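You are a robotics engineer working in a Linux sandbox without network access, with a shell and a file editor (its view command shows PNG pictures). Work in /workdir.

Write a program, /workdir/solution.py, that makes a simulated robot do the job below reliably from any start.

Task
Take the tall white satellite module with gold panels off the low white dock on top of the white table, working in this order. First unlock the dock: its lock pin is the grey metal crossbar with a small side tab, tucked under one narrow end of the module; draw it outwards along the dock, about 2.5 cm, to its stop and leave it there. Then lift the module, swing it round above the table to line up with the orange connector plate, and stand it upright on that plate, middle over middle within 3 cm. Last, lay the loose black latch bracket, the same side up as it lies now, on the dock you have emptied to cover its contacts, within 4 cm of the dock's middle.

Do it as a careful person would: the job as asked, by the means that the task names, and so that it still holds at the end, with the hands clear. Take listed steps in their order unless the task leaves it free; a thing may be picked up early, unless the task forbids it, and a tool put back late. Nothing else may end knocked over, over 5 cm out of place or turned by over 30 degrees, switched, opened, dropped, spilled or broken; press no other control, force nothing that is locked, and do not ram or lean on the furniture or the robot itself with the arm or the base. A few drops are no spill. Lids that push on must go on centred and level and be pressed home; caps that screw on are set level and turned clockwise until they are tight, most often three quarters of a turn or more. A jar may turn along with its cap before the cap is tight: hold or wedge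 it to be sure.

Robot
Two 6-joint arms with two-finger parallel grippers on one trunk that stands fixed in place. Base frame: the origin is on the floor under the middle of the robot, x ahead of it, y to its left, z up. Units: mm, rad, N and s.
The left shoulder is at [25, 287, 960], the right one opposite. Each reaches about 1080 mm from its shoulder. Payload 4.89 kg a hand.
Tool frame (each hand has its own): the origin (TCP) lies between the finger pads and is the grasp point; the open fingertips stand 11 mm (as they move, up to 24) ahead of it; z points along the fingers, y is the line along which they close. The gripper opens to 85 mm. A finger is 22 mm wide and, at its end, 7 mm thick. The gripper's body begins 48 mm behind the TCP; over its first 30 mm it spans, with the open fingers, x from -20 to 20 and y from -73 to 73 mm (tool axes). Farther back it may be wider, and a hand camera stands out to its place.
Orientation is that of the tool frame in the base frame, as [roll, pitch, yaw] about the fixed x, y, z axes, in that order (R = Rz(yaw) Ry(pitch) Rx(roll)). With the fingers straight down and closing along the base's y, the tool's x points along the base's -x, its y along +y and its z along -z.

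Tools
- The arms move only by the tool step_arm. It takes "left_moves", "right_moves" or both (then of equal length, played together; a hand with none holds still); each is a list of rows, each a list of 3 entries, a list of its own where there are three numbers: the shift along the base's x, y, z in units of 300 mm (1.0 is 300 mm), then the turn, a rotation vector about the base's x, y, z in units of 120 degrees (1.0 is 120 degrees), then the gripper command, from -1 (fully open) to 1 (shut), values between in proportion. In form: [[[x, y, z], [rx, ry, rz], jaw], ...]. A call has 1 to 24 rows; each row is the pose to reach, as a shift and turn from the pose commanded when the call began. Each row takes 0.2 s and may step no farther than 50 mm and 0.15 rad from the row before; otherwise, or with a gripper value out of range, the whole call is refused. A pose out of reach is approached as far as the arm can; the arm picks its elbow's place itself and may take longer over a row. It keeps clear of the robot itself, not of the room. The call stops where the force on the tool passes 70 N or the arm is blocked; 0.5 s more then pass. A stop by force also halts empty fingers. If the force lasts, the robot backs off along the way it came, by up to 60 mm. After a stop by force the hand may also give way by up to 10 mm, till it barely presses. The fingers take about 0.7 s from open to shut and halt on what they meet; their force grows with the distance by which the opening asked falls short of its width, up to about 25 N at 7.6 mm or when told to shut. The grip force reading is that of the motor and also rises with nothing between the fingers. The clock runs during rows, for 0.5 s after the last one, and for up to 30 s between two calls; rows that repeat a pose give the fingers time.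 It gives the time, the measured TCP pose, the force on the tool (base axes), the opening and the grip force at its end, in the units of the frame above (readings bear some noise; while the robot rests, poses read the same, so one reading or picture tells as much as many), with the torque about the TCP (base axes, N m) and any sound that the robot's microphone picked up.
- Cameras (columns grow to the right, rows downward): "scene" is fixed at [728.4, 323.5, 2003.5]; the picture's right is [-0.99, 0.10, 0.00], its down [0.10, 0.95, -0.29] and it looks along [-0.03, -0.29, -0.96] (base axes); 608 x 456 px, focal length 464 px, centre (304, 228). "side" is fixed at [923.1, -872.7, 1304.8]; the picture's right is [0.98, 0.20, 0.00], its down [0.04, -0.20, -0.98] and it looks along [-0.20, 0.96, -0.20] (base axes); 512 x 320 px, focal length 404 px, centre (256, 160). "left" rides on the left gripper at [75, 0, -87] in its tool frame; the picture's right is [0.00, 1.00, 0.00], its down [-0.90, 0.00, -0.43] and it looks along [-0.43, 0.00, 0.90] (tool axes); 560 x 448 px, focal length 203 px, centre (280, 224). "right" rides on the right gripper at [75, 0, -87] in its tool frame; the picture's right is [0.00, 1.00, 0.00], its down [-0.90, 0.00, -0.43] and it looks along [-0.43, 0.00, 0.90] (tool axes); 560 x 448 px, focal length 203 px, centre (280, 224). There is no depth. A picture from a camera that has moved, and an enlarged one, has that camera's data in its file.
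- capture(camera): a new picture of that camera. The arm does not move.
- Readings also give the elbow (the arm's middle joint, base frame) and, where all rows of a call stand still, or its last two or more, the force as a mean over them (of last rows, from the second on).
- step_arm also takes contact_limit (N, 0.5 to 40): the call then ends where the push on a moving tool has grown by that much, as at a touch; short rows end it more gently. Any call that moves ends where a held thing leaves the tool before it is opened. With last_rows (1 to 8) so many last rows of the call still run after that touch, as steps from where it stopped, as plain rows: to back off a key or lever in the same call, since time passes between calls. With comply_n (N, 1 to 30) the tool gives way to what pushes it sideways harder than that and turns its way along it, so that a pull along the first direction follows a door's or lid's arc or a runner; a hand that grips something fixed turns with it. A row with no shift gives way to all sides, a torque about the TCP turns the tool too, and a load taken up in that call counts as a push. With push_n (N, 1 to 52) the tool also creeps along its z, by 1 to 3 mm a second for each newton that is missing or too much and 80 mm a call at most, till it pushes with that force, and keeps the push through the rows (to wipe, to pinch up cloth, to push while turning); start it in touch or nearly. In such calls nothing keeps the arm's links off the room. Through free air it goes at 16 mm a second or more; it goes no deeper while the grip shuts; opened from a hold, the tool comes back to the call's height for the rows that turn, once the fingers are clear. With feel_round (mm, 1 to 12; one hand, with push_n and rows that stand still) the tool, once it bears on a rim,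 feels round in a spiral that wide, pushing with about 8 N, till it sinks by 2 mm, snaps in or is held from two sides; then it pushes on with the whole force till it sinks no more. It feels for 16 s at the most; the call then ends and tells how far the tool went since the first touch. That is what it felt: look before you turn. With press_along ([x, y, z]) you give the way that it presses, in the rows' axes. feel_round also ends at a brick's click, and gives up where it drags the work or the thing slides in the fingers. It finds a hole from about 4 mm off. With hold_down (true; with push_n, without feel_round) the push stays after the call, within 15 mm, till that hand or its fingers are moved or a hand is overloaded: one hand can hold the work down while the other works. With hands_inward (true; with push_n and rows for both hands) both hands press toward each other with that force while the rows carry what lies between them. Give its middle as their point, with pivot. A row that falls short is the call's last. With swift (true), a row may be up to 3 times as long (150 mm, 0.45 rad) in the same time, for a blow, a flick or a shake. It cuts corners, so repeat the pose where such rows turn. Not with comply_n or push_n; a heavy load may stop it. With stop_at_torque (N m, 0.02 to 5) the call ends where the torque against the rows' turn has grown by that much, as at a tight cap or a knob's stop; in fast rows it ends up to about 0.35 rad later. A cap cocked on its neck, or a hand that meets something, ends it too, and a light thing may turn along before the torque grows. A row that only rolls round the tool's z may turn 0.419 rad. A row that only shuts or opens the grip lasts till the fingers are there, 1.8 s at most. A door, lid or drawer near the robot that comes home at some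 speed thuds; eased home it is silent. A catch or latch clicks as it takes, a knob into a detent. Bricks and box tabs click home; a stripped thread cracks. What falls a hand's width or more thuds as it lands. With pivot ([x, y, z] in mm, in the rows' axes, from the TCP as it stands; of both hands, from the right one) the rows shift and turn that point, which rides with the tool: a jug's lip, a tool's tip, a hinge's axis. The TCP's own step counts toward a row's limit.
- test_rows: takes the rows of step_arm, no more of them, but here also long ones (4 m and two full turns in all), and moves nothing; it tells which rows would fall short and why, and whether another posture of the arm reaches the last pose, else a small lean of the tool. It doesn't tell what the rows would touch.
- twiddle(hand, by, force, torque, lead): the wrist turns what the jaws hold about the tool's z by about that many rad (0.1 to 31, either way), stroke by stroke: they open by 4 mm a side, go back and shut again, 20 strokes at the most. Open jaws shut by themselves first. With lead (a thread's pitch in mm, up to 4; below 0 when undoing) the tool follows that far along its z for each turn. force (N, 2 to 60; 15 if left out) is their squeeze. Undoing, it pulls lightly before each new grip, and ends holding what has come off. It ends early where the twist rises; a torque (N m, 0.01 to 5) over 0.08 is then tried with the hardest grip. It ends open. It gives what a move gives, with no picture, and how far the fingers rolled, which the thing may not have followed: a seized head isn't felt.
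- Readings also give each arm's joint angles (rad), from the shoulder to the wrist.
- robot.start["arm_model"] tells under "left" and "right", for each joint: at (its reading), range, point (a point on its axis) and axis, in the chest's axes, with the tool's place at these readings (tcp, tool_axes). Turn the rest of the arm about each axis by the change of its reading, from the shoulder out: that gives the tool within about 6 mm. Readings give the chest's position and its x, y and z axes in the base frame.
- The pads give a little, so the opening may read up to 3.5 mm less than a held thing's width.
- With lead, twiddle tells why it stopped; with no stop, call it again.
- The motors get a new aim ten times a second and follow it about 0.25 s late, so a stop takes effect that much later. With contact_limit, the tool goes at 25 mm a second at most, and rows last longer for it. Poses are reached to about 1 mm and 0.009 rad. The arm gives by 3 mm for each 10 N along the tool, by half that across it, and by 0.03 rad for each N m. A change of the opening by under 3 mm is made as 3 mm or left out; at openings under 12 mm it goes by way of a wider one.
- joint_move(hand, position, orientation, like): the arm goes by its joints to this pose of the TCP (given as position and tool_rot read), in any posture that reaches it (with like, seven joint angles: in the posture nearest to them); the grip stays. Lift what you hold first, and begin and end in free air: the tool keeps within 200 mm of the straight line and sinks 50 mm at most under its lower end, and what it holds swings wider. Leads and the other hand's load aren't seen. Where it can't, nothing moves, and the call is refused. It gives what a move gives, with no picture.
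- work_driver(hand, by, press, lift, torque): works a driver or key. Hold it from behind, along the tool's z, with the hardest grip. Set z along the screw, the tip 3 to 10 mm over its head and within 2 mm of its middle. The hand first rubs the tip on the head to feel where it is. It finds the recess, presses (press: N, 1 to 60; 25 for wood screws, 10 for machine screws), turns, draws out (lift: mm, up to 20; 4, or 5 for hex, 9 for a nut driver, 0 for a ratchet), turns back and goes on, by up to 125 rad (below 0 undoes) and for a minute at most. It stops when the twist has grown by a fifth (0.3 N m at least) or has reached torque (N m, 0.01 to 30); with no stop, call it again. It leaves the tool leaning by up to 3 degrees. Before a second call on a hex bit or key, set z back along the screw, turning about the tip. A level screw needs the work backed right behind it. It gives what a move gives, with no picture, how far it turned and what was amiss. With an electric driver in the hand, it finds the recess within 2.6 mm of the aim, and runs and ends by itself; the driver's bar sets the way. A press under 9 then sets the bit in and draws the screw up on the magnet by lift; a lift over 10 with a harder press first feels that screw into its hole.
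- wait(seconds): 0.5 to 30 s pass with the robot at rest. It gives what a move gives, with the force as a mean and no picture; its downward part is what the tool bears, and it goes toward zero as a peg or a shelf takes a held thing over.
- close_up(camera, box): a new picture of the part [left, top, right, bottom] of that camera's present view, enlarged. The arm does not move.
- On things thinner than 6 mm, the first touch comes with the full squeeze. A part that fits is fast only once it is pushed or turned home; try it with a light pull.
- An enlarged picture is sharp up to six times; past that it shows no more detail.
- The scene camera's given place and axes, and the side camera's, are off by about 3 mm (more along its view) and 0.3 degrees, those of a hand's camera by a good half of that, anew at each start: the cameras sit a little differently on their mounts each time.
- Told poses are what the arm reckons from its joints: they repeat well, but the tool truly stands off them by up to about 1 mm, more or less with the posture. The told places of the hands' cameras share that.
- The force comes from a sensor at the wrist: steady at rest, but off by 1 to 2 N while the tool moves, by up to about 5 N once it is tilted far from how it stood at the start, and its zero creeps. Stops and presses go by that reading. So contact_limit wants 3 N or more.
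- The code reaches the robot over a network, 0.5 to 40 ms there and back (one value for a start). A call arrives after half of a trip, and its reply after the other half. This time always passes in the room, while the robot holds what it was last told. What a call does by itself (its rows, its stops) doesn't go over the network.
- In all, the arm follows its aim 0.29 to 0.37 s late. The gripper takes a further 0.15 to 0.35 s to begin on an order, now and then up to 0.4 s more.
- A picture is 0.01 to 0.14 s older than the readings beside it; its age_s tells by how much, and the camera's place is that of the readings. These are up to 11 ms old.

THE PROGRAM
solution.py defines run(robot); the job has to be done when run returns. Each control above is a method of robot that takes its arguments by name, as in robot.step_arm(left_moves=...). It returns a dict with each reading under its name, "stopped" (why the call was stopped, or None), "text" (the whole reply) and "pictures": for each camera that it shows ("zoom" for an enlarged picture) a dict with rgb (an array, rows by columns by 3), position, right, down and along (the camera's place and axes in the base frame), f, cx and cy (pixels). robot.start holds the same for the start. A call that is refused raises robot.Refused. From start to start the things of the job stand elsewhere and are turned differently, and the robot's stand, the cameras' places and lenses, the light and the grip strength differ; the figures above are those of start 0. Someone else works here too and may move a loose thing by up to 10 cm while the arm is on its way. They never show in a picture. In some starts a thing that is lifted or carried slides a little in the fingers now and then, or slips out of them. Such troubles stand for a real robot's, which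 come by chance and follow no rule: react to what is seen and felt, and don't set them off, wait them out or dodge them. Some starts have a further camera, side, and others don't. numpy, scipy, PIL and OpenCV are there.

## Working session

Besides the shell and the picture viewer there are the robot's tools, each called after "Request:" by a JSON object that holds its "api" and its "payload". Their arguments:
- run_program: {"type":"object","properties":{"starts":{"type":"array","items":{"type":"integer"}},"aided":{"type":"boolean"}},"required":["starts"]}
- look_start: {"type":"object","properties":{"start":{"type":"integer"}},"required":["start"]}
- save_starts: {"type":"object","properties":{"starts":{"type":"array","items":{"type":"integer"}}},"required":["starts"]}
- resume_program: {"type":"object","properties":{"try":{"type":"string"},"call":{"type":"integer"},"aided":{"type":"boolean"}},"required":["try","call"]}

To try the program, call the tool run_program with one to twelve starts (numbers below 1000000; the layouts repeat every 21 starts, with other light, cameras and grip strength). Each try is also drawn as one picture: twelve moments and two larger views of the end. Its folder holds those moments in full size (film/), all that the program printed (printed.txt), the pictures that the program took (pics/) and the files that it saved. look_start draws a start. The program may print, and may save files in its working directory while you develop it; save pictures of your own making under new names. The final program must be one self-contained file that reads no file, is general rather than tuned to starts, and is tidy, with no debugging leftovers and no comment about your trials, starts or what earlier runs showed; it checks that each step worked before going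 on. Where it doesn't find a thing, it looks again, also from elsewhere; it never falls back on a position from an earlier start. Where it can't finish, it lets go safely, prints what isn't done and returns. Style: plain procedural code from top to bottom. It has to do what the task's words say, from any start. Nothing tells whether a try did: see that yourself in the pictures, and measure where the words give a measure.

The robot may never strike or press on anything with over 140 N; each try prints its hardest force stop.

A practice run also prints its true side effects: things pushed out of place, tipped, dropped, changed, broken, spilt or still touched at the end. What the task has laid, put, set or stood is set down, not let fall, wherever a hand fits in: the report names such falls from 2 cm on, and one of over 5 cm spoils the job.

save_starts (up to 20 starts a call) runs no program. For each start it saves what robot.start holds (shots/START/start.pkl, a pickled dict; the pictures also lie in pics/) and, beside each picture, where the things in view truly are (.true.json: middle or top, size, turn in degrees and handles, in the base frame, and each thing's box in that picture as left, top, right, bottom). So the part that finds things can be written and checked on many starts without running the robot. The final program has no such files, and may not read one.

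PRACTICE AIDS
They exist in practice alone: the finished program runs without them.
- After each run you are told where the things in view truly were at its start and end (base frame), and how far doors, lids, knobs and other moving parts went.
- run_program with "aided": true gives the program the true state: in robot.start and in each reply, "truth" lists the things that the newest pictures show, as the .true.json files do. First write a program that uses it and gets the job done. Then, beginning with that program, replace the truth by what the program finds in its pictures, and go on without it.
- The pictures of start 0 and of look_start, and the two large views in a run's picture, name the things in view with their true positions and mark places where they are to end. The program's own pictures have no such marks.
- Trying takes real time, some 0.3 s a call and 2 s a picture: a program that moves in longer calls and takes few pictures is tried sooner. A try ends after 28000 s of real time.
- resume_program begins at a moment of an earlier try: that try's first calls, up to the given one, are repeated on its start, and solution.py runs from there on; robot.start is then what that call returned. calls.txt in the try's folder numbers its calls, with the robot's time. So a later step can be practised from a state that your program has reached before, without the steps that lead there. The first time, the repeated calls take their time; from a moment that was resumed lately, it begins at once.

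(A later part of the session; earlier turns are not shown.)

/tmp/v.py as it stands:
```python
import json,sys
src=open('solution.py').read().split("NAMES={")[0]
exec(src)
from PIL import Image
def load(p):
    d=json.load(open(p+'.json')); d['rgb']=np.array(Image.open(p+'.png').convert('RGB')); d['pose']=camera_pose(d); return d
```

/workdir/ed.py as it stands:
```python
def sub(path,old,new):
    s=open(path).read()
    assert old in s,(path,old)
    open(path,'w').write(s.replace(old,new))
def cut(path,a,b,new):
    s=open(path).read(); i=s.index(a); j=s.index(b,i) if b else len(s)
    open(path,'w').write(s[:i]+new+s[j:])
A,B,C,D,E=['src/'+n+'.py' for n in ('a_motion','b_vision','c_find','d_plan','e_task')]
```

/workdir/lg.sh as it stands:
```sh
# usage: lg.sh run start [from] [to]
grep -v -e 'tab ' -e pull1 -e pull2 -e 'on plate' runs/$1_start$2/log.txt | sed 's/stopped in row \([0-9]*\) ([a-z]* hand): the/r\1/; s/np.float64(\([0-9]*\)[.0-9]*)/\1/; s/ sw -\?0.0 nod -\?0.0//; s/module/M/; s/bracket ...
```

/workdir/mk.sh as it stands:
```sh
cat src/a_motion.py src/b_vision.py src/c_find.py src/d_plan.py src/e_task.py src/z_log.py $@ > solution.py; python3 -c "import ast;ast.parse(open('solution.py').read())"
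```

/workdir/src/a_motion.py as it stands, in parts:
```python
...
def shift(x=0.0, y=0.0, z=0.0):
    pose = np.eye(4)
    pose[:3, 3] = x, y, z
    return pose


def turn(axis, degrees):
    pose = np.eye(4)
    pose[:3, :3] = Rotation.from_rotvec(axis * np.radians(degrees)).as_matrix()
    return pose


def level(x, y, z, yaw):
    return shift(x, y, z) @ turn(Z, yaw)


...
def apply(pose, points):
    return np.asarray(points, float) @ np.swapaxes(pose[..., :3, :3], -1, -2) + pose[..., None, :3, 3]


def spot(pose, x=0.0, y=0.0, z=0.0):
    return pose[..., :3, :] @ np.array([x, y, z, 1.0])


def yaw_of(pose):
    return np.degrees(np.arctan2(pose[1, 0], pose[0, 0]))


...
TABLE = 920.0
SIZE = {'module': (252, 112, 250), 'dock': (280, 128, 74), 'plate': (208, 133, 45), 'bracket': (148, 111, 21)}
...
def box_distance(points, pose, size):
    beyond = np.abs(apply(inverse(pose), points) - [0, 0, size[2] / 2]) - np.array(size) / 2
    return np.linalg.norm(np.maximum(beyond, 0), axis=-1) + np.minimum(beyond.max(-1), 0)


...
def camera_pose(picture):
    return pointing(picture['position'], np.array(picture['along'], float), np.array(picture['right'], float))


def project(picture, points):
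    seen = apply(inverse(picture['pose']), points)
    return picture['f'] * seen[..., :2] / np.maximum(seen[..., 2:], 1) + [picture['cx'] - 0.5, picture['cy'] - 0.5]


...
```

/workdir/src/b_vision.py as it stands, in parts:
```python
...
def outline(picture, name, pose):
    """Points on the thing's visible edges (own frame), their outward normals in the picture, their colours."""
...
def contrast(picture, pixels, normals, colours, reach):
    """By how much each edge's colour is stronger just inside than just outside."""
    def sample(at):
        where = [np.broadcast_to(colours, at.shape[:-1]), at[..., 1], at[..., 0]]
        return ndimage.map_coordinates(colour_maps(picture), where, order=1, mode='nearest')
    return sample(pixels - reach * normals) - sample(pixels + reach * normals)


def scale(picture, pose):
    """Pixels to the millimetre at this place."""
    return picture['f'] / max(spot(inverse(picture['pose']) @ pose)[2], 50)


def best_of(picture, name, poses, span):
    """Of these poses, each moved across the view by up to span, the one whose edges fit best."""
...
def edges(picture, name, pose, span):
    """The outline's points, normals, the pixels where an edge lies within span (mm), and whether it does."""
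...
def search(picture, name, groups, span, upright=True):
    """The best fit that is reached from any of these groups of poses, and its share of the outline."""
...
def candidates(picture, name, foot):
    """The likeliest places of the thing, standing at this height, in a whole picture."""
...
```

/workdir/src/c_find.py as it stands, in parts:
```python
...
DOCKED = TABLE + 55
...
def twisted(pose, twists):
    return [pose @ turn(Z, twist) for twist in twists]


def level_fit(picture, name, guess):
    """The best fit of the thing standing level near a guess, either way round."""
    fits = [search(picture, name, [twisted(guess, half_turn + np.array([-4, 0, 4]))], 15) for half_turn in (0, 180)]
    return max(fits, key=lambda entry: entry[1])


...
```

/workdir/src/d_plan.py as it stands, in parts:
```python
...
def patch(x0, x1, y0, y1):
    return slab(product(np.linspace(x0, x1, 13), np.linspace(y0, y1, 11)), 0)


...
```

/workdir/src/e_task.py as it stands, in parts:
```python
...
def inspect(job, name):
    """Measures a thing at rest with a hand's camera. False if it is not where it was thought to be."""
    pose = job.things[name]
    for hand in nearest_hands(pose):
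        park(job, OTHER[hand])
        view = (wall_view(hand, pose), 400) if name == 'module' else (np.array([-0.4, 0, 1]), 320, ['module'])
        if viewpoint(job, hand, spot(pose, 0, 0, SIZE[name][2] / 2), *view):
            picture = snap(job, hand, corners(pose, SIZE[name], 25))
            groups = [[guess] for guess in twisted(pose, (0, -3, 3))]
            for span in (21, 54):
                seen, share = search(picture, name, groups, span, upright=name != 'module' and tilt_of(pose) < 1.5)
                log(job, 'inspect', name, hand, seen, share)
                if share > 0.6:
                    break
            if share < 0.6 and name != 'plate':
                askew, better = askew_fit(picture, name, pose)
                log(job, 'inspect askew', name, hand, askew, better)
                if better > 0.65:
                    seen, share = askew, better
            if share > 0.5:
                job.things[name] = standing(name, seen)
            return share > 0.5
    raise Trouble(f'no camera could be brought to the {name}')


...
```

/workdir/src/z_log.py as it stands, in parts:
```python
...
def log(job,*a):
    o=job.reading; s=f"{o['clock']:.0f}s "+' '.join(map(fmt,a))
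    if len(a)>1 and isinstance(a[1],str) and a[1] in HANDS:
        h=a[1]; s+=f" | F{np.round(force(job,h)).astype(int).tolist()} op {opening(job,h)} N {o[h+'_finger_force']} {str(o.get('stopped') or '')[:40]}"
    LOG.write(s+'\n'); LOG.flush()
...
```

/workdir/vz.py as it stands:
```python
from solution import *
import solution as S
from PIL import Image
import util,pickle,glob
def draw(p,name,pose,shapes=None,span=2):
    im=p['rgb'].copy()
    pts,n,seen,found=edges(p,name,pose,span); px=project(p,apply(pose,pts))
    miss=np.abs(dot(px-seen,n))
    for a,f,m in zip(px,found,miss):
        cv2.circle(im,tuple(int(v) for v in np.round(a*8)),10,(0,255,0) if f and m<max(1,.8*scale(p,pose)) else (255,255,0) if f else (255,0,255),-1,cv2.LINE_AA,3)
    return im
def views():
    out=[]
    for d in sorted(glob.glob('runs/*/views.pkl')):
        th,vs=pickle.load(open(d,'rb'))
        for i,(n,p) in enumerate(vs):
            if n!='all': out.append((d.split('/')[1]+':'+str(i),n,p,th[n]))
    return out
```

```bash
cd /workdir; cat > /tmp/v1.py <<'E'
exec(open('/tmp/v.py').read())
whole=load('runs/078_start435/pics/009_scene')
pic=load('runs/078_start435/pics/010_zoom'); print(pic['f'])
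ims=[]
for g in candidates(whole,'plate',920):
    print('cand',g[:3,3],yaw_of(g))
    for h in (0,180):
        b=best_of(pic,'plate',twisted(g,h+np.array([-4,0,4])),15)
        pose,share=search(pic,'plate',[twisted(g,h+np.array([-4,0,4]))],15)
        print(h,b[:3,3],yaw_of(b),pose[:3,3],yaw_of(pose),share)
        im=pic['rgb'].copy()
        pts,n,seen,found=edges(pic,'plate',pose,2)
        for p,f in zip(project(pic,apply(pose,pts)),found): cv2.circle(im,tuple(int(round(v)) for v in p),1,(0,255,0) if f else (0,0,255),-1)
        ims.append(im)
Image.fromarray(np.hstack(ims)).save('/tmp/o.png')
E
python3 /tmp/v1.py
```

```text
1340.8
cand [946. 350. 920.] 37.5
0 [946. 350. 920.] 41.5 [946.78615826 351.72989276 915.04668226] 40.36412630486235 0.5477707006369427
180 [938.53706706 357.74584935 921.1430003 ] -142.50000000000003 [939.93815409 359.62332696 915.66882507] -139.91445094344334 0.6149068322981367
```

View /tmp/o.png

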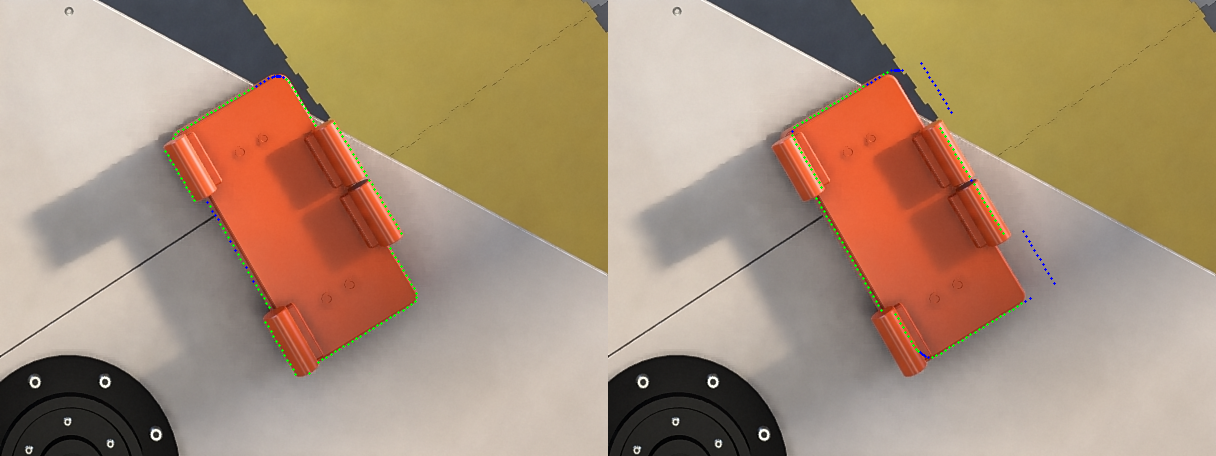

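```bash
cd /workdir; cat > t20.py <<'E'
exec(open('/tmp/v.py').read())
import glob,os,pickle
NAMES={'module':'satellite module','plate':'spare connector plate','bracket':'small latch bracket'}
TR={}
for L in range(21):
    j=json.load(open(glob.glob(f'shots/{L}/**/*scene.true.json',recursive=True)[0]))
    j=j if isinstance(j,list) else j.get('things',j)
    T={t['name']:t for t in j}
    TR[L]={k:level(*T[n]['centre'][:2],DOCKED if k=='module' else TABLE,T[n]['yaw']) for k,n in NAMES.items() if n in T}
def loose(pic,name,pose,mm,th):
    p,n,c=outline(pic,name,pose)
    if len(p)<10: return 0
    return float(np.mean(contrast(pic,project(pic,apply(pose,p)),n,c,max(mm*scale(pic,pose),1.5))>th))
def one(d):
    s=int(d.split('start')[1]); out=[]
    zs=sorted(glob.glob(d+'/pics/*_zoom.json'))[:9]
    sc=json.load(open(d+'/pics/000_scene.json'))
    for name,true in TR[s%21].items():
        best=None
        for z in zs:
            j=json.load(open(z))
            if j['position']!=sc['position']: continue
            j['pose']=camera_pose(j)
            off=np.linalg.norm(project(j,spot(true,0,0,SIZE[name][2]/2)[None])[0]-[304,228])/scale(j,true)
            if off<35 and (best is None): best=z
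        if best is None: continue
        pic=load(best[:-5]); r=np.random.default_rng(s)
        g=true@level(*r.normal(size=2)*4,0,r.normal()*2)
        row=[]
        for h in (0,180):
            pose,share=search(pic,name,[twisted(g,h+np.array([-4,0,4]))],15)
            row.append([share]+[loose(pic,name,pose,mm,th) for mm in (2,3,4.5) for th in (0.05,0.1)])
        out.append((name,d,np.array(row)))
    return out
if __name__=='__main__':
    from multiprocessing import Pool
    seen={}
    for d in sorted(glob.glob('runs/0[5-9]*_start*')):
        if os.path.exists(d+'/pics/000_scene.json'): seen[d.split('start')[1]]=d
    R=[x for o in Pool().map(one,list(seen.values())) for x in o]
    pickle.dump(R,open('/tmp/R.pkl','wb'))
    np.set_printoptions(precision=2,suppress=True,linewidth=150)
    for name in NAMES:
        A=np.array([r for n,d,r in R if n==name]); m=A[:,0]-A[:,1]
        print(name,len(A)); print(' right min',A[:,0].min(0),'p5',np.percentile(A[:,0],5,axis=0)); print(' wrong max',A[:,1].max(0)); print(' margin min',m.min(0),'p5',np.percentile(m,5,axis=0),'med',np.median(m,0))
E
OMP_NUM_THREADS=1 python3 t20.py
```

```text
module 19
 right min [0.87 0.92 0.82 0.86 0.79 0.8  0.74] p5 [0.89 0.93 0.84 0.9  0.81 0.83 0.75]
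 wrong max [0.81 0.83 0.73 0.81 0.74 0.81 0.74]
 margin min [0.09 0.13 0.22 0.15 0.2  0.12 0.14] p5 [0.2  0.19 0.27 0.19 0.21 0.16 0.2 ] med [0.4  0.37 0.44 0.36 0.41 0.32 0.36]
plate 59
 right min [0.55 0.94 0.85 0.93 0.85 0.87 0.87] p5 [0.76 0.99 0.93 0.98 0.93 1.   0.99]
 wrong max [0.7  0.83 0.79 0.82 0.74 0.79 0.71]
 margin min [-0.07  0.17  0.21  0.18  0.26  0.21  0.29] p5 [0.17 0.27 0.26 0.28 0.31 0.29 0.32] med [0.43 0.41 0.46 0.4  0.44 0.38 0.41]
bracket 61
 right min [0.83 0.83 0.75 0.82 0.78 0.82 0.82] p5 [0.85 0.83 0.81 0.83 0.82 0.82 0.82]
 wrong max [0.75 0.79 0.74 0.75 0.74 0.8  0.76]
 margin min [0.09 0.08 0.03 0.08 0.09 0.07 0.09] p5 [0.12 0.1  0.08 0.1  0.1  0.09 0.11] med [0.27 0.25 0.26 0.26 0.26 0.22 0.26]
```

```bash
cd /workdir; cat > /tmp/mv.py <<'E'
import glob,re,numpy as np
for f in sorted(glob.glob('runs/0[5-9]*_start*/log.txt')):
    L=open(f).read().split('\n')
    def first(p):
        for l in L:
            if re.search(p,l):
                m=re.search(r'\[(\S+) (\S+) (\S+) yaw (\S+).*\] (\S+)',l)
                if m: return np.array([float(x) for x in m.groups()])
    a,b=first('sighting bracket'),first('inspect bracket')
    c,d=first('sighting plate'),first('watch plate')
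    e,g=first('sighting module'),first('inspect module')
    for n,(p,q) in dict(br=(a,b),pl=(c,d),mo=(e,g)).items():
        if p is not None and q is not None and (np.hypot(*(p-q)[:2])>16 or q[4]<0.55): print(f,n,p,q)
    k=first('last look')
    for l in L:
        if 'last look' in l:
            m=re.search(r'\[(\S+) (\S+) (\S+) yaw (\S+).*?\] (\S+)',l)
            v=[float(x) for x in m.groups()]
            if np.hypot(*v[:2])>6 or v[4]<0.55: print(f,'last',v)
E
python3 /tmp/mv.py; ls -d runs/*_start* | wc -l
```

```text
214Traceback (most recent call last):
  File "/tmp/mv.py", line 14, in <module>
    k=first('last look')
  File "/tmp/mv.py", line 8, in first
    if m: return np.array([float(x) for x in m.groups()])
                           ~~~~~^^^
ValueError: could not convert string to float: 'op'
```

```bash
cd /workdir; sed -i "/k=first('last look')/d" /tmp/mv.py; python3 /tmp/mv.py
```

```text
runs/060_start334/log.txt pl [ 7.587e+02  5.523e+02  9.200e+02 -1.574e+02  8.300e-01] [ 7.555e+02  5.470e+02  9.241e+02 -1.573e+02  5.400e-01]
runs/062_start370/log.txt mo [ 816.8  -471.8   947.   -107.4     0.97] [ 8.149e+02 -4.633e+02  9.336e+02 -1.073e+02  2.900e-01]
runs/077_start426/log.txt br [ 6.868e+02 -1.819e+02  9.200e+02 -3.450e+01  8.800e-01] [ 665.5  -190.6   918.6   -28.5     0.92]
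runs/078_start433/log.txt last [-4.2, 5.8, -2.6, 0.1, 0.88]
```

```bash
cd /workdir; cat > /tmp/e.py <<'E'
import sys; sys.path.insert(0,'/workdir')
from ed import *
sub(C,'''def level_fit(picture, name, guess):
    """The best fit of the thing standing level near a guess, either way round."""
    fits = [search(picture, name, [twisted(guess, half_turn + np.array([-4, 0, 4]))], 15) for half_turn in (0, 180)]
    return max(fits, key=lambda entry: entry[1])
''','''def likeness(picture, name, pose):
    """The share of the outline that has the thing's colour well inside and not well outside. Glints do not mislead it."""
    points, normals, colours = outline(picture, name, pose)
    steps = contrast(picture, project(picture, apply(pose, points)), normals, colours, max(3 * scale(picture, pose), 1.5))
    return np.sum(steps > 0.1) / max(len(steps), 1)


def level_fit(picture, name, guess):
    """The best fit of the thing standing level near a guess, either way round."""
    fits = [search(picture, name, [twisted(guess, half_turn + np.array([-4, 0, 4]))], 15) for half_turn in (0, 180)]
    return max(fits, key=lambda entry: entry[1] + 2 * likeness(picture, name, entry[0]))
''')
sub(C,"            if share > 0.6:\n                yield pose","            if share > (0.45 if name == 'plate' else 0.6):\n                yield pose")
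E
python3 /tmp/e.py; sh mk.sh
cat > /tmp/p.py <<'E'

_locate=locate; _measure=measure; FAKE={'plate':0,'bracket':0}
def _off(job,name):
    r=np.random.default_rng(int(abs(job.things['dock'][0,3]*10)))
    a=r.uniform(0,6.28); d=r.uniform(45,100); t=r.uniform(-15,15)
    for k in range(12):
        p=shift(d*np.cos(a+k),d*np.sin(a+k))@job.things[name]@turn(Z,t)
        if box_distance(apply(p,patch(-90,90,-55,55)),job.things['dock'],SIZE['dock']).min()>15: break
    job.things[name]=p; log(job,'FAKE',name,d,t,p)
def locate(job,name):
    _locate(job,name)
    if name=='plate' and 'dock' in job.things and not FAKE[name]: FAKE[name]=1; _off(job,name)
def measure(job,name,*a):
    _measure(job,name,*a)
    if name=='bracket' and not FAKE[name]: FAKE[name]=1; _off(job,name)
    return job.things[name]
E
sh mk.sh /tmp/p.py
```

```text
(no output)
```

Request:
{"api": "run_program", "payload": {"starts": [435,443,444,445,447,448,454,455]}}

```text
start 435: the program ran to its end; ended at 601 s after 229 calls; force stops 0; side effects: none; picture: runs/079_start435/film.png
truly, at the start (base frame, mm): corner dock lock pin middle [1001.0, -246.0, 985.0], slid to 26.0 (shut 0.0, open 26.0); satellite module middle [1034.0, -189.0, 1100.0], turned -107.0 degrees; spare connector plate middle [942.0, 349.0, 942.0], turned 40.0 degrees; small latch bracket middle [812.0, -115.0, 930.0], turned 178.0 degrees; corner dock middle [1034.0, -189.0, 956.0], turned -107.0 degrees
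truly, at the end (base frame, mm): corner dock lock pin middle [993.0, -271.0, 985.0], slid to -0.0 (shut 0.0, open 26.0); satellite module middle [955.0, 365.0, 1089.0], turned -131.0 degrees; spare connector plate middle [951.0, 365.0, 942.0], turned 43.0 degrees; small latch bracket middle [1033.0, -189.0, 1005.0], turned 73.0 degrees; corner dock middle [1034.0, -189.0, 956.0], turned -107.0 degrees
truly, parts that move: corner dock lock pin slides from 0 (shut) to 26 (open) mm: 26 at the start, -0 to 26 on the way, -0 at the end; corner dock contact block slides from 0 (shut) to 3 (open) mm: -0 at the start, -0 to -0 on the way, -0 at the end

start 443: the program ran to its end; ended at 296 s after 121 calls; force stops 0; side effects: none; picture: runs/079_start443/film.png
truly, at the start (base frame, mm): corner dock lock pin middle [860.0, -246.0, 985.0], slid to 26.0 (shut 0.0, open 26.0); satellite module middle [892.0, -189.0, 1100.0], turned -107.0 degrees; spare connector plate middle [779.0, 361.0, 942.0], turned -50.0 degrees; small latch bracket middle [634.0, -242.0, 930.0], turned -177.0 degrees; corner dock middle [892.0, -189.0, 956.0], turned -107.0 degrees
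truly, at the end (base frame, mm): corner dock lock pin middle [852.0, -271.0, 985.0], slid to -0.0 (shut 0.0, open 26.0); satellite module middle [791.0, 369.0, 1072.0], turned -50.0 degrees; spare connector plate middle [779.0, 361.0, 942.0], turned -50.0 degrees; small latch bracket middle [894.0, -190.0, 1005.0], turned 73.0 degrees; corner dock middle [892.0, -189.0, 956.0], turned -107.0 degrees
truly, parts that move: corner dock lock pin slides from 0 (shut) to 26 (open) mm: 26 at the start, -0 to 26 on the way, -0 at the end; corner dock contact block slides from 0 (shut) to 3 (open) mm: -0 at the start, -0 to 1.6 on the way, -0 at the end

start 444: the program ran to its end; ended at 390 s after 103 calls; force stops 0; side effects: module tipped; satellite module was let fall 4 cm into its place; picture: runs/079_start444/film.png
truly, at the start (base frame, mm): corner dock lock pin middle [1001.0, -246.0, 985.0], slid to 26.0 (shut 0.0, open 26.0); satellite module middle [1034.0, -189.0, 1100.0], turned -107.0 degrees; spare connector plate middle [967.0, 184.0, 942.0], turned -72.0 degrees; small latch bracket middle [832.0, -214.0, 930.0], turned -153.0 degrees; corner dock middle [1034.0, -189.0, 956.0], turned -107.0 degrees
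truly, at the end (base frame, mm): corner dock lock pin middle [999.0, -251.0, 985.0], slid to 20.6 (shut 0.0, open 26.0); satellite module middle [817.0, -285.0, 1015.0], turned -46.0 degrees; spare connector plate middle [967.0, 184.0, 942.0], turned -72.0 degrees; small latch bracket middle [832.0, -214.0, 930.0], turned -153.0 degrees; corner dock middle [1034.0, -189.0, 956.0], turned -107.0 degrees
truly, parts that move: corner dock lock pin slides from 0 (shut) to 26 (open) mm: 26 at the start, -0 to 26 on the way, 20.6 at the end; corner dock contact block slides from 0 (shut) to 3 (open) mm: -0 at the start, -0 to -0 on the way, -0 at the end
Stopped: the module was not found. Not done: stand the module on the plate; lay the bracket on the dock; check that the module still stands on the plate

start 445: the program ran to its end; ended at 412 s after 155 calls; force stops 0; side effects: none; picture: runs/079_start445/film.png
truly, at the start (base frame, mm): corner dock lock pin middle [860.0, -246.0, 985.0], slid to 26.0 (shut 0.0, open 26.0); satellite module middle [892.0, -189.0, 1100.0], turned -107.0 degrees; spare connector plate middle [764.0, 268.0, 942.0], turned -32.0 degrees; small latch bracket middle [747.0, -30.0, 930.0], turned -180.0 degrees; corner dock middle [892.0, -189.0, 956.0], turned -107.0 degrees
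truly, at the end (base frame, mm): corner dock lock pin middle [852.0, -271.0, 985.0], slid to -0.0 (shut 0.0, open 26.0); satellite module middle [774.0, 278.0, 1072.0], turned -32.0 degrees; spare connector plate middle [765.0, 268.0, 942.0], turned -33.0 degrees; small latch bracket middle [892.0, -186.0, 1005.0], turned 73.0 degrees; corner dock middle [892.0, -189.0, 956.0], turned -107.0 degrees
truly, parts that move: corner dock lock pin slides from 0 (shut) to 26 (open) mm: 26 at the start, -0 to 26 on the way, -0 at the end; corner dock contact block slides from 0 (shut) to 3 (open) mm: -0 at the start, -0 to 1.7 on the way, -0 at the end

start 447: the program ran to its end; ended at 404 s after 105 calls; force stops 0; side effects: module tipped; module on the floor; spare plate was pushed out of place; module was dropped, not set down; picture: runs/079_start447/film.png
truly, at the start (base frame, mm): corner dock lock pin middle [859.0, -246.0, 985.0], slid to 26.0 (shut 0.0, open 26.0); satellite module middle [892.0, -189.0, 1100.0], turned -107.0 degrees; spare connector plate middle [700.0, 91.0, 942.0], turned -30.0 degrees; small latch bracket middle [692.0, -188.0, 930.0], turned -34.0 degrees; corner dock middle [892.0, -189.0, 956.0], turned -107.0 degrees
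truly, at the end (base frame, mm): corner dock lock pin middle [852.0, -271.0, 985.0], slid to -0.0 (shut 0.0, open 26.0); satellite module middle [407.0, 22.0, 130.0], turned -13.0 degrees; spare connector plate middle [706.0, 38.0, 942.0], turned -25.0 degrees; small latch bracket middle [692.0, -188.0, 930.0], turned -34.0 degrees; corner dock middle [892.0, -189.0, 956.0], turned -107.0 degrees
truly, parts that move: corner dock lock pin slides from 0 (shut) to 26 (open) mm: 26 at the start, -0 to 26 on the way, -0 at the end; corner dock contact block slides from 0 (shut) to 3 (open) mm: -0 at the start, -0 to -0 on the way, -0 at the end
Stopped: the module was not found. Not done: stand the module on the plate; lay the bracket on the dock; check that the module still stands on the plate

start 448: the program ran to its end; ended at 254 s after 111 calls; force stops 0; side effects: none; picture: runs/079_start448/film.png
truly, at the start (base frame, mm): corner dock lock pin middle [789.0, -529.0, 985.0], slid to 26.0 (shut 0.0, open 26.0); satellite module middle [822.0, -472.0, 1100.0], turned -107.0 degrees; spare connector plate middle [813.0, 3.0, 942.0], turned -110.0 degrees; small latch bracket middle [632.0, -398.0, 930.0], turned -21.0 degrees; corner dock middle [822.0, -472.0, 956.0], turned -107.0 degrees
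truly, at the end (base frame, mm): corner dock lock pin middle [781.0, -554.0, 985.0], slid to -0.0 (shut 0.0, open 26.0); satellite module middle [823.0, -4.0, 1072.0], turned -110.0 degrees; spare connector plate middle [813.0, 3.0, 942.0], turned -110.0 degrees; small latch bracket middle [822.0, -473.0, 1005.0], turned 73.0 degrees; corner dock middle [822.0, -472.0, 956.0], turned -107.0 degrees
truly, parts that move: corner dock lock pin slides from 0 (shut) to 26 (open) mm: 26 at the start, -0 to 26 on the way, -0 at the end; corner dock contact block slides from 0 (shut) to 3 (open) mm: -0 at the start, -0 to 1.8 on the way, -0 at the end

start 454: the program ran to its end; ended at 208 s after 63 calls; force stops 0; side effects: module tipped; module on the floor; module is still touched; module was dropped, not set down; picture: runs/079_start454/film.png
truly, at the start (base frame, mm): corner dock lock pin middle [789.0, -529.0, 985.0], slid to 26.0 (shut 0.0, open 26.0); satellite module middle [822.0, -472.0, 1100.0], turned -107.0 degrees; spare connector plate middle [870.0, 78.0, 942.0], turned -178.0 degrees; small latch bracket middle [653.0, -285.0, 930.0], turned 127.0 degrees; corner dock middle [822.0, -472.0, 956.0], turned -107.0 degrees
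truly, at the end (base frame, mm): corner dock lock pin middle [781.0, -554.0, 985.0], slid to -0.0 (shut 0.0, open 26.0); satellite module middle [189.0, -208.0, 121.0], turned -98.0 degrees; spare connector plate middle [870.0, 78.0, 942.0], turned -178.0 degrees; small latch bracket middle [568.0, -406.0, 930.0], turned -23.0 degrees; corner dock middle [822.0, -472.0, 956.0], turned -107.0 degrees
truly, parts that move: corner dock lock pin slides from 0 (shut) to 26 (open) mm: 26 at the start, -0 to 26 on the way, -0 at the end
Stopped: the module was not found. Not done: stand the module on the plate; lay the bracket on the dock; check that the module still stands on the plate

start 455: the program ran to its end; ended at 284 s after 105 calls; force stops 0; side effects: none; picture: runs/079_start455/film.png
truly, at the start (base frame, mm): corner dock lock pin middle [859.0, -600.0, 985.0], slid to 26.0 (shut 0.0, open 26.0); satellite module middle [892.0, -543.0, 1100.0], turned -107.0 degrees; spare connector plate middle [853.0, -1.0, 942.0], turned 137.0 degrees; small latch bracket middle [682.0, -434.0, 930.0], turned 136.0 degrees; corner dock middle [892.0, -543.0, 956.0], turned -107.0 degrees
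truly, at the end (base frame, mm): corner dock lock pin middle [852.0, -625.0, 985.0], slid to -0.0 (shut 0.0, open 26.0); satellite module middle [856.0, 2.0, 1089.0], turned -48.0 degrees; spare connector plate middle [853.0, -1.0, 942.0], turned 137.0 degrees; small latch bracket middle [894.0, -544.0, 1005.0], turned 73.0 degrees; corner dock middle [892.0, -543.0, 956.0], turned -107.0 degrees
truly, parts that move: corner dock lock pin slides from 0 (shut) to 26 (open) mm: 26 at the start, -0 to 26 on the way, -0 at the end; corner dock contact block slides from 0 (shut) to 3 (open) mm: -0 at the start, -0 to 1.7 on the way, -0 at the end
```

```bash
cd /workdir; for s in 444 447 454; do echo == $s; grep -m1 'tab ' runs/079_start$s/log.txt; sh lg.sh 079 $s | grep -v 'sighting' | head -24; done
```

```text
== 444
23s tab right | F[-2, -5, 1] op 8.0 N 26.5 
16s inspect M R [1034.4 -185.9 977.6 yaw -107.4 sw -0.1 nod 0.1] 1.00
37s inspect M R [1034.4 -185.8 977.7 yaw -107.2 sw 0.1 nod 0.2] 1.00
42s FAKE plate 50.31 -4.98 [933.8 150.6 920.0 yaw -77.2]
42s plan (209, [('r', (35, -50, 56, 0)), ('l', (25, 60, 0, 0))]) None [746.6 -368.0 920.0 yaw -57.4]
58s narrow R | F[-4, -3, 0] op 28.8 N 0.0 
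61s deep R 1.60 | F[-4, -2, 1] op 29.6 N 1.2 r13 forc
62s bar shut R 2.70 | F[-2, -2, 2] op 29.2 N 24.2 
66s bar shut R 0.00 | F[-2, -1, 4] op 26.5 N 26.9 
103s watch M R [727.1 -392.8 956.6 yaw -58.1 sw 19.0 nod -1.5] 0.95 slid [  5.    9.2 -12.1] 8.90
103s miss R [-11.5  32.7  -3.1] 0.60 | F[-1, 0, -15] op 26.9 N 26.6 
105s watch M R [760.5 -357.8 951.4 yaw -58.0 sw 15.7 nod -1.4] 0.90 slid [  4.9   9.7 -12.4] 9.50
105s miss R [  0.2 -15.2  -0.9] 0.50 | F[-1, 0, -15] op 26.9 N 26.7 
108s watch M R [720.0 -382.5 950.0 yaw -58.2 sw 24.5 nod -1.5] 0.93 slid [  5.   14.9 -19.7] 18.90
108s miss R [ 0.8 35.1  8.4] 0.70 | F[0, 1, -2] op 20.8 N 6.6 
109s    !! R 33.80 r1 held thing L the tool; the commanded pose is now the measured one [-0.37  0.75  0.46  0.56  0.79  0.12] | F[-1, 0, -1] op 0.0 N 21.8 stopped in
109s release R | F[-1, 0, -1] op 0.0 N 21.8 r1 held 
113s    !! R 30.80  [-0.4   0.94  0.04  0.3   0.81  0.09] | F[-1, -1, -1] op 49.1 N 0.1 
113s    why R hand would fall short: row 1 (row 1: joint 3 at its end (1 is at the shoulder); short by 29.0 mm and 0.0 rad; no clear posture reaches the last pose fr
220s inspect M L [480.8 211.8 1012.4 yaw -134.5 sw -7.6 nod -12.0] 0.00
220s inspect M L [512.7 268.3 1079.0 yaw -123.6 sw -7.4 nod -3.8] 0.35
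220s inspect askew M L [436.4 349.8 1033.8 yaw 46.8 sw -40.0 nod -19.7] 0.27
388s STOPPED the M was not found
== 447
21s tab right | F[-1, -5, 1] op 8.0 N 22.9 
14s inspect M R [889.5 -187.1 974.0 yaw -107.3 sw 0.2 nod 0.2] 1.00
35s inspect M R [889.3 -187.0 974.2 yaw -107.1 sw 0.3 nod 0.2] 0.98
40s FAKE plate 76.92 -12.78 [643.2 142.0 920.0 yaw -43.2]
40s plan (5, [('r', (30, -20, 0, 0))]) 0 [651.4 149.3 947.0 yaw -43.2]
64s narrow R | F[2, -2, 3] op 28.7 N 1.9 
66s deep R -1.40 | F[3, -1, 1] op 28.4 N 1.1 r8 force
67s bar shut R -0.80 | F[3, -2, 3] op 25.2 N 22.7 
96s watch M R [643.2 141.0 989.4 yaw -43.5 sw 14.8 nod 0.4] 0.79 slid [ 1.2  4.8 -5.5] 4.20
96s watch plate R [635.7 140.2 904.9 yaw -33.7] 0.32
96s watch plate R [644.9 105.2 949.9 yaw -30.7] 0.65
96s miss R [ 11.8 -16.6  25.8] 12.90 | F[0, 0, -12] op 26.0 N 22.9 
101s watch M R [653.6 123.3 1013.5 yaw -30.3 sw 13.2 nod 1.3] 0.91 slid [ 2.2  5.7 -6.5] 10.40
101s watch plate R [671.5 99.0 934.9 yaw -30.7] 0.63
101s watch plate R [644.7 105.4 950.0 yaw -30.7] 0.64
101s miss R [ 2.9 -7.8  1.8] -0.40 | F[0, 1, -13] op 26.4 N 22.9 
103s watch M R [650.4 114.8 1015.1 yaw -29.9 sw 13.3 nod 1.5] 0.94 slid [ 2.7  5.1 -7.1] 10.70
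103s watch plate R [660.4 101.5 941.0 yaw -30.7] 0.62
103s watch plate R [645.0 105.2 949.8 yaw -30.6] 0.62
103s miss R [2.1 1.1 0.4] -0.80 | F[1, 1, -13] op 26.4 N 22.7 
111s touch R -8.00 | F[0, 0, -13] op 26.4 N 22.9 
111s watch M R [650.5 115.3 980.3 yaw -29.7 sw 13.3 nod 1.5] 0.95 slid [ 2.4  5.5 -7.2] 10.70
115s rolled R | F[0, 0, -9] op 26.4 N 22.7 
116s watch M R [611.3 56.1 961.7 yaw -28.8 sw 17.0 nod 1.0] 0.95 slid [  1.9   7.7 -13.1] 28.10
116s stood R [-5.0 -70.4 -15.1 yaw 1.8 sw 17.0 nod 1.0] | F[0, 0, -9] op 26.4 N 23.0 r4 force
== 454
21s tab right | F[-2, 0, 1] op 8.0 N 35.8 
14s inspect M R [822.6 -474.4 974.1 yaw -107.3 sw 0.4 nod -0.0] 0.96
35s inspect M R [822.2 -474.1 974.4 yaw -107.3 sw 0.3 nod 0.0] 0.94
38s FAKE plate 82.55 3.86 [786.2 85.6 920.0 yaw -175.0]
38s plan (44, [('r', (25, 20, 0, 0))]) 1 [786.2 85.6 964.5 yaw 0.0]
66s narrow R | F[-1, 0, -1] op 27.5 N 0.1 
69s deep R 1.30 | F[-1, 0, 0] op 28.2 N 0.7 r13 forc
70s bar shut R -0.20 | F[-3, 0, 2] op 25.0 N 35.2 
79s release R | F[0, -1, -1] op 0.0 N 29.0 r14 held
80s    !! R 0.70 heard: thud, thud [-0.    0.31  1.07  1.78  1.89 -1.64] | F[0, 0, 0] op 47.4 N 0.1 
208s STOPPED the M was not found
```

```bash
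cd /workdir; cat slips.py; python3 slips.py | tail -40
```

```text
import glob,re,sys
seen={}
for d in sorted(glob.glob('runs/0[3-9]*_start*')):
    try: L=open(d+'/log.txt').read().split('\n')
    except: continue
    if not any('tab' in l for l in L): continue
    s=int(d.split('start')[1]); ev=[]; t0=None; kind=None
    for l in L:
        m=re.match(r'(\d+)s ',l)
        if not m: continue
        t=int(m.group(1))
        if 'bar shut' in l: t0=t; kind='M'
        if 'waist shut' in l: t0=t; kind='B'
        if 'held' in l and t0 is not None and kind: ev.append(f'{kind}+{t-t0}'); kind=None
    seen.setdefault(s,[]).append((d[5:8],ev,'STOP' if any('STOPPED' in l for l in L) else ''))
print(len(seen))
for s,v in seen.items():
    if any(e for _,e,_ in v): print(s,v)
101
190 [('030', [], ''), ('035', [], ''), ('036', ['M+134'], ''), ('037', [], ''), ('038', [], 'STOP'), ('039', [], ''), ('040', [], ''), ('041', [], '')]
320 [('031', ['M+2', 'M+2'], ''), ('032', ['B+10'], '')]
322 [('031', [], ''), ('032', ['B+2', 'B+2', 'B+4', 'B+2', 'B+1', 'B+10'], '')]
327 [('031', ['B+14'], 'STOP')]
315 [('033', ['M+3'], '')]
324 [('034', ['M+3'], 'STOP'), ('038', [], ''), ('041', [], '')]
329 [('034', ['M+6'], 'STOP'), ('038', [], ''), ('041', ['M+4'], 'STOP')]
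330 [('034', ['M+13'], 'STOP'), ('038', ['M+51', 'M+19'], 'STOP'), ('041', ['M+15'], ''), ('054', ['M+12', 'M+87'], 'STOP'), ('060', ['M+21'], '')]
331 [('034', ['M+6'], 'STOP'), ('038', ['M+4'], '')]
334 [('034', [], 'STOP'), ('038', ['B+13', 'B+4', 'B+8'], ''), ('060', ['B+6', 'B+7'], '')]
5 [('041', ['M+6'], '')]
339 [('048', [], 'STOP'), ('049', ['B+3'], ''), ('060', [], '')]
342 [('048', ['B+9'], '')]
343 [('048', ['B+5'], '')]
344 [('048', [], ''), ('054', ['M+36'], 'STOP'), ('060', [], 'STOP'), ('062', [], '')]
345 [('048', ['B+1', 'B+4'], '')]
348 [('049', [], ''), ('054', ['M+67', 'M+5'], 'STOP'), ('060', [], '')]
350 [('049', ['M+10'], 'STOP'), ('054', ['M+35', 'M+52'], 'STOP'), ('060', [], '')]
351 [('049', ['M+10'], 'STOP'), ('054', ['M+3', 'M+92', 'M+38', 'B+3', 'B+6', 'B+8'], 'STOP'), ('060', ['M+23', 'B+5'], '')]
353 [('049', ['M+7'], 'STOP'), ('054', ['M+4'], '')]
354 [('049', ['M+9', 'M+10'], ''), ('054', ['B+7'], '')]
372 [('049', ['M+4'], '')]
358 [('054', ['M+4'], '')]
359 [('054', ['B+4'], '')]
361 [('054', ['M+11'], 'STOP'), ('060', ['B+1'], '')]
364 [('062', ['B+1', 'B+2', 'B+2'], '')]
369 [('062', ['M+4', 'M+127'], 'STOP'), ('072', [], '')]
390 [('072', ['M+64'], '')]
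398 [('072', ['M+31', 'M+6'], '')]
412 [('072', ['M+28'], 'STOP')]
414 [('072', ['M+6'], '')]
422 [('077', ['M+18', 'B+1'], '')]
426 [('077', ['M+10'], '')]
431 [('077', ['M+0'], '')]
435 [('078', ['M+4', 'M+221'], 'STOP'), ('079', ['M+2', 'M+3', 'M+2', 'M+10'], '')]
444 [('079', ['M+43'], 'STOP')]
447 [('079', ['M+53'], 'STOP')]
448 [('079', ['B+1'], '')]
454 [('079', ['M+9'], 'STOP')]
```

View /workdir/runs/079_start454/film.png

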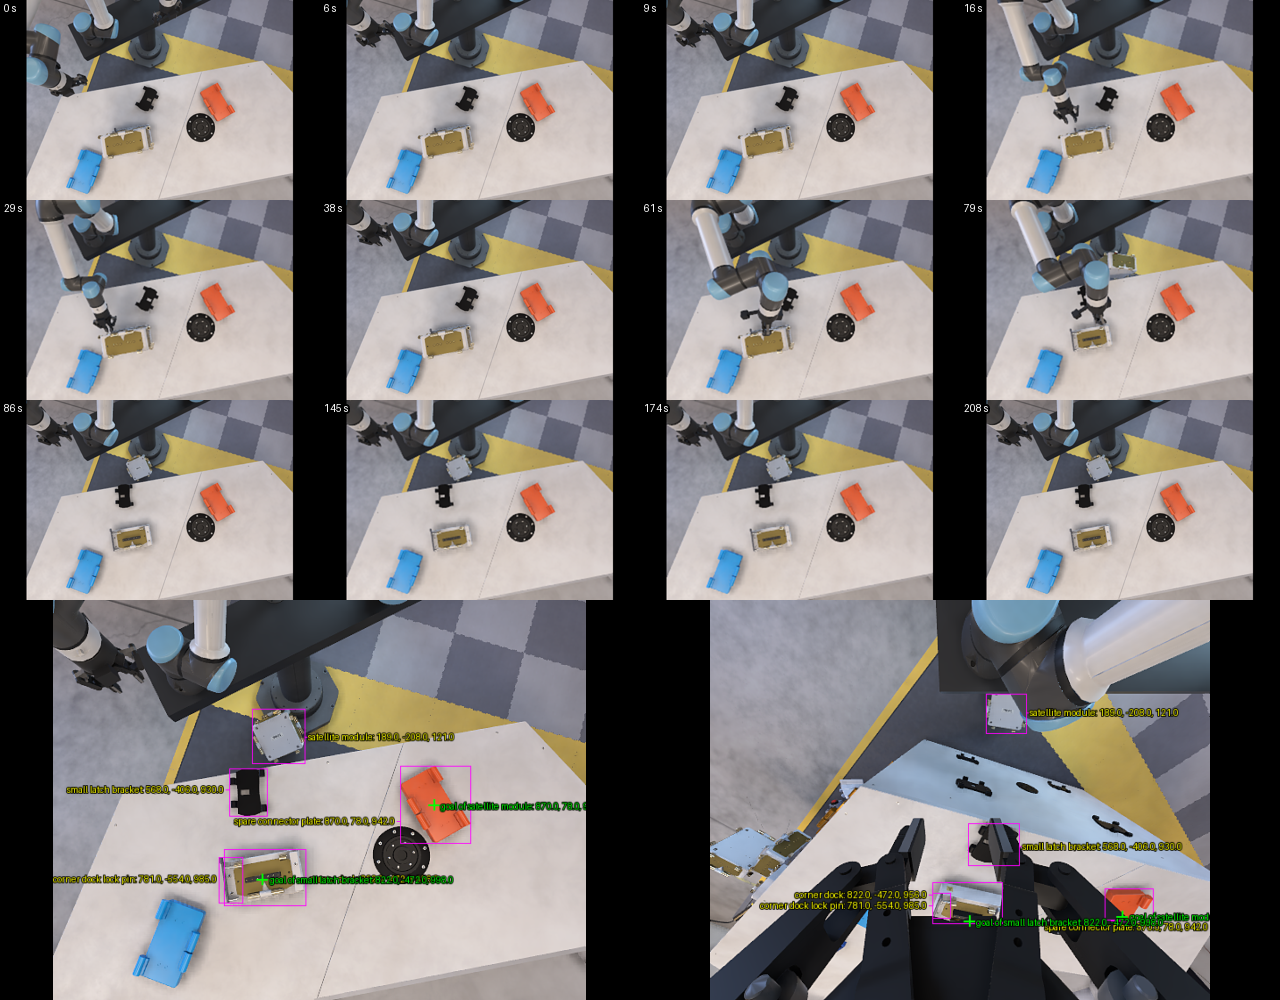

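```bash
cd /workdir; sed -n '36,50p' runs/079_start454/calls.txt; sh lg.sh 079 435 | grep -v -e sighting -e miss -e narrow -e deep | cut -c1-130 | head -60
```

```text
36 70.2 s step_arm
37 73.5 s step_arm
38 78.8 s step_arm
39 80.2 s step_arm
40 82.1 s step_arm
41 85.9 s step_arm
42 85.9 s capture
43 86.4 s close_up
44 86.5 s close_up
45 86.5 s close_up
46 120.2 s step_arm
47 120.3 s capture
48 120.9 s close_up
49 144.9 s step_arm
50 148.9 s step_arm
16s inspect M R [1034.4 -192.2 973.5 yaw -107.3 sw 0.6 nod 0.0] 0.92
37s inspect M R [1034.8 -192.1 973.9 yaw -107.4 sw 0.5 nod 0.0] 0.92
42s FAKE plate 77.35 1.28 [991.2 288.4 920.0 yaw 41.6]
42s plan (124, [('r', (30, -40, 18, 0)), ('l', (30, -20, 0, 0))]) None [912.7 55.2 920.0 yaw -107.3]
67s bar shut R -0.40 | F[-4, 1, 2] op 25.6 N 43.7 
69s    !! R r10 held thing L the tool | F[-2, 1, 2] op 0.0 N 36.0 stopped in row 10 (right hand): the held
69s release R | F[-2, 1, 2] op 0.0 N 36.0 r10 held
85s inspect M R [1029.4 -191.9 973.4 yaw -109.1 sw 0.4 nod -0.0] 1.00
90s plan (113, [('r', (30, -40, 11, 0)), ('l', (30, -10, 0, 0))]) None [953.2 84.5 920.0 yaw -117.3]
114s bar shut R -0.40 | F[-5, 1, 2] op 25.6 N 43.8 
144s watch M R [940.8 95.8 954.1 yaw -116.3 sw 5.7 nod -0.1] 1.00 slid [-4.3  0.2 -3.8] 3.60
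145s watch M R [953.2 84.0 939.8 yaw -116.7 sw 5.6 nod -0.2] 1.00 slid [-4.7  0.1 -3.4] 3.50
150s touch R -0.00 | F[-2, 1, -9] op 26.0 N 43.6 r10 forc
150s watch M R [952.5 83.0 925.7 yaw -116.6 sw 5.6 nod -0.3] 1.00 slid [-4.6  0.8 -3.2] 3.90
152s rolled R | F[-1, 2, -9] op 26.0 N 43.2 
154s watch M R [952.5 83.1 921.4 yaw -116.6 sw -0.1 nod 0.1] 0.96 slid [-4.3 -0.  -2.8] 3.60
154s stood R [1.6 0.1 1.4 yaw 0.7 sw -0.1 nod 0.1] | F[0, 2, -7] op 26.0 N 44.1 r5 force
154s release R | F[0, 2, -7] op 26.0 N 44.1 r5 force
166s inspect M L [951.9 82.6 920.9 yaw -116.4 sw 0.1 nod -0.3] 1.00
171s plan (41, [('l', (30, -10, 0, 0))]) 1 [946.6 351.5 964.5 yaw -144.6]
198s bar shut L -0.40 | F[1, 0, 7] op 25.6 N 43.7 
203s blocked L | F[-1, 0, 1] op 26.0 N 0.0 r2 force 
204s    !! L 144.80  [0.23 1.   0.04 1.56 1.63 1.37] | F[0, 0, 0] op 0.0 N 35.0 
204s    why every row is in reach
204s release L | F[0, 0, 0] op 0.0 N 35.0 
207s    !! L 13.50  [0.23 0.94 0.04 1.5  1.63 1.37] | F[0, 0, 0] op 47.6 N 0.1 
207s    why L hand would fall short: row 1 (row 1: joint 3 at its end (1 is at the shoulder); short by 7.0 mm and 0.0 rad; no clea
220s inspect M L [935.8 95.7 920.7 yaw -121.6 sw -0.0 nod -0.3] 0.94
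224s plan (41, [('l', (30, -10, 0, 0))]) 1 [946.7 351.5 964.5 yaw -144.6]
251s bar shut L -0.40 | F[1, 0, 4] op 25.6 N 43.5 
254s    !! L r9 held thing left the tool;  | F[-1, 0, 0] op 0.0 N 35.3 stopped in row 9 (left hand): the held t
254s release L | F[-1, 0, 0] op 0.0 N 35.3 r9 held t
271s inspect M L [938.4 94.6 920.6 yaw -117.5 sw 0.0 nod -0.2] 1.00
275s plan (43, [('l', (30, -10, 4, 0))]) 1 [946.6 351.4 964.5 yaw -144.7]
302s bar shut L 0.00 | F[1, 0, 4] op 26.0 N 43.9 
304s    !! L r10 held thing left the tool; | F[-1, 0, 0] op 0.0 N 33.2 stopped in row 10 (left hand): the held 
304s release L | F[-1, 0, 0] op 0.0 N 33.2 r10 held 
321s inspect M L [942.5 94.6 921.0 yaw -114.2 sw -0.2 nod -0.2] 0.92
325s plan (43, [('l', (30, -10, 4, 0))]) 1 [946.8 351.9 964.5 yaw -144.6]
350s bar shut L -0.40 | F[0, 0, 6] op 25.6 N 44.1 
360s release L | F[-1, 0, 0] op 0.0 N 32.5 r14 held 
403s inspect M L [896.7 194.5 935.3 yaw -126.7 sw -3.2 nod 12.3] 0.98
406s plan (41, [('l', (25, -10, 0, 0))]) 2 [952.6 363.3 964.5 yaw -131.2]
429s bar shut L -0.80 | F[-2, 1, 4] op 24.4 N 44.2 
455s watch M L [952.6 360.1 999.6 yaw -131.0 sw 2.9 nod 0.0] 0.98 slid [ 2.4  5.9 -4.5] 1.10
455s watch plate L [952.2 362.0 915.8 yaw 43.8 sw -0.1 nod 0.1] 0.60
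455s watch plate L [952.2 362.0 915.8 yaw 43.8 sw -0.1 nod 0.1] 0.60
458s watch M L [951.6 361.7 975.1 yaw -131.5 sw 3.2 nod 0.1] 0.99 slid [ 2.7  5.7 -4.6] 1.00
458s watch plate L [951.4 361.6 916.8 yaw 43.7 sw -0.1 nod 0.1] 0.61
458s watch plate L [951.4 361.6 916.8 yaw 43.7 sw -0.1 nod 0.1] 0.61
464s touch L -2.70 | F[-1, 1, -11] op 24.8 N 44.4 r16 force
464s watch M L [952.1 360.3 962.7 yaw -131.4 sw 2.8 nod 0.0] 0.98 slid [ 3.1  5.4 -3.9] 1.00
466s rolled L | F[0, 0, -10] op 24.8 N 44.0 
467s watch M L [952.3 360.8 960.3 yaw -131.4 sw 0.0 nod 0.1] 0.99 slid [ 2.8  5.7 -4.4] 1.10
467s stood L [0.0 1.3 -1.1 yaw -0.1 sw 0.0 nod 0.1] | F[0, 0, -10] op 24.8 N 44.1 r5 force 
467s release L | F[0, 0, -10] op 24.8 N 44.1 r5 force 
483s inspect M L [948.2 365.1 964.3 yaw -130.2 sw 1.8 nod -1.9] 0.98
492s inspect B R [813.0 -115.5 917.2 yaw 177.7 sw -0.1 nod -0.6] 0.84
492s FAKE B 77.35 1.28 [852.2 -48.7 920.0 yaw 179.0]
492s B on dock [-82.8 -216.7 0.0 yaw -73.7]
```

```bash
cd /workdir; sh mk.sh; cat t3.py; cat t19.py | head -40
```

```text
from vz import *
import time,sys
NAMES={'module':'satellite module','dock':'corner dock','plate':'spare connector plate','bracket':'small latch bracket'}
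def mkjob(i,N=21):
    s=util.start(i); T=util.truth(i)
    job=begin(SimpleNamespace(start=s,capture=lambda camera:s))
    job.things={k:level(*T[n]['centre'][:2],T[n]['foot_top_z'][0],T[n]['yaw']) for k,n in NAMES.items()}
    job.grips={'module':module_grips(N),'bracket':bracket_grips()}
    clutter(job); return job
def sim(job):
    line=[]; ok=True
    for name,ref,G in (('module','plate',SEATS),('bracket','dock',BEDS)):
        for leg in range(3):
            try: hand,grip,end,goal=plan(job,name,[(job.things[ref]@p,c) for p,c in G])
            except Trouble as e: line.append('NO '+name); return line,False
            rel=inverse(job.things['dock'])@end
            line.append(f"{name[0]}:{hand[0]}{grip.label} c{job.note[0]:.0f} ->"+(f"goal{wrap(yaw_of(G[goal][0])):.0f}" if goal is not None else f"({rel[0,3]:.0f},{rel[1,3]:.0f},{yaw_of(rel):.0f})"))
            job.things[name]=end
            if goal is not None: break
    return line,True
def one(a):
    t=time.time(); line,ok=sim(mkjob(*a)); return f"{a[0]} {' | '.join(line)} {time.time()-t:.0f}s"
if __name__=='__main__':
    from multiprocessing import Pool
    for N in map(float,sys.argv[1:] or [21]):
        print('N',N)
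        for l in Pool().map(one,[(i,N) for i in range(21)]): print(l)
from t3 import *
for i in range(21):
    T=util.truth(i); P={k:level(*T[n]['centre'][:2],0,T[n]['yaw']) for k,n in NAMES.items()}
    r=inverse(P['dock'])@P['plate']; print(i, np.round(r[:2,3]), round(yaw_of(r)), end=' | ')
job=mkjob(4); p=util.start(4)['pictures']['scene']; p=dict(p,pose=camera_pose(p))
im=p['rgb'].copy()
for x in range(-700,501,100):
    for y in range(-400,501,100):
        a=project(p,spot(job.things['dock'],x,y,0)[None])[0]
        inside=-650<x<360 and -320<y<=100
        cv2.circle(im,tuple(int(v) for v in a),2,(0,200,0) if inside else (255,0,0),-1)
Image.fromarray(im).resize((1216,912)).save('v/tt.png')
```

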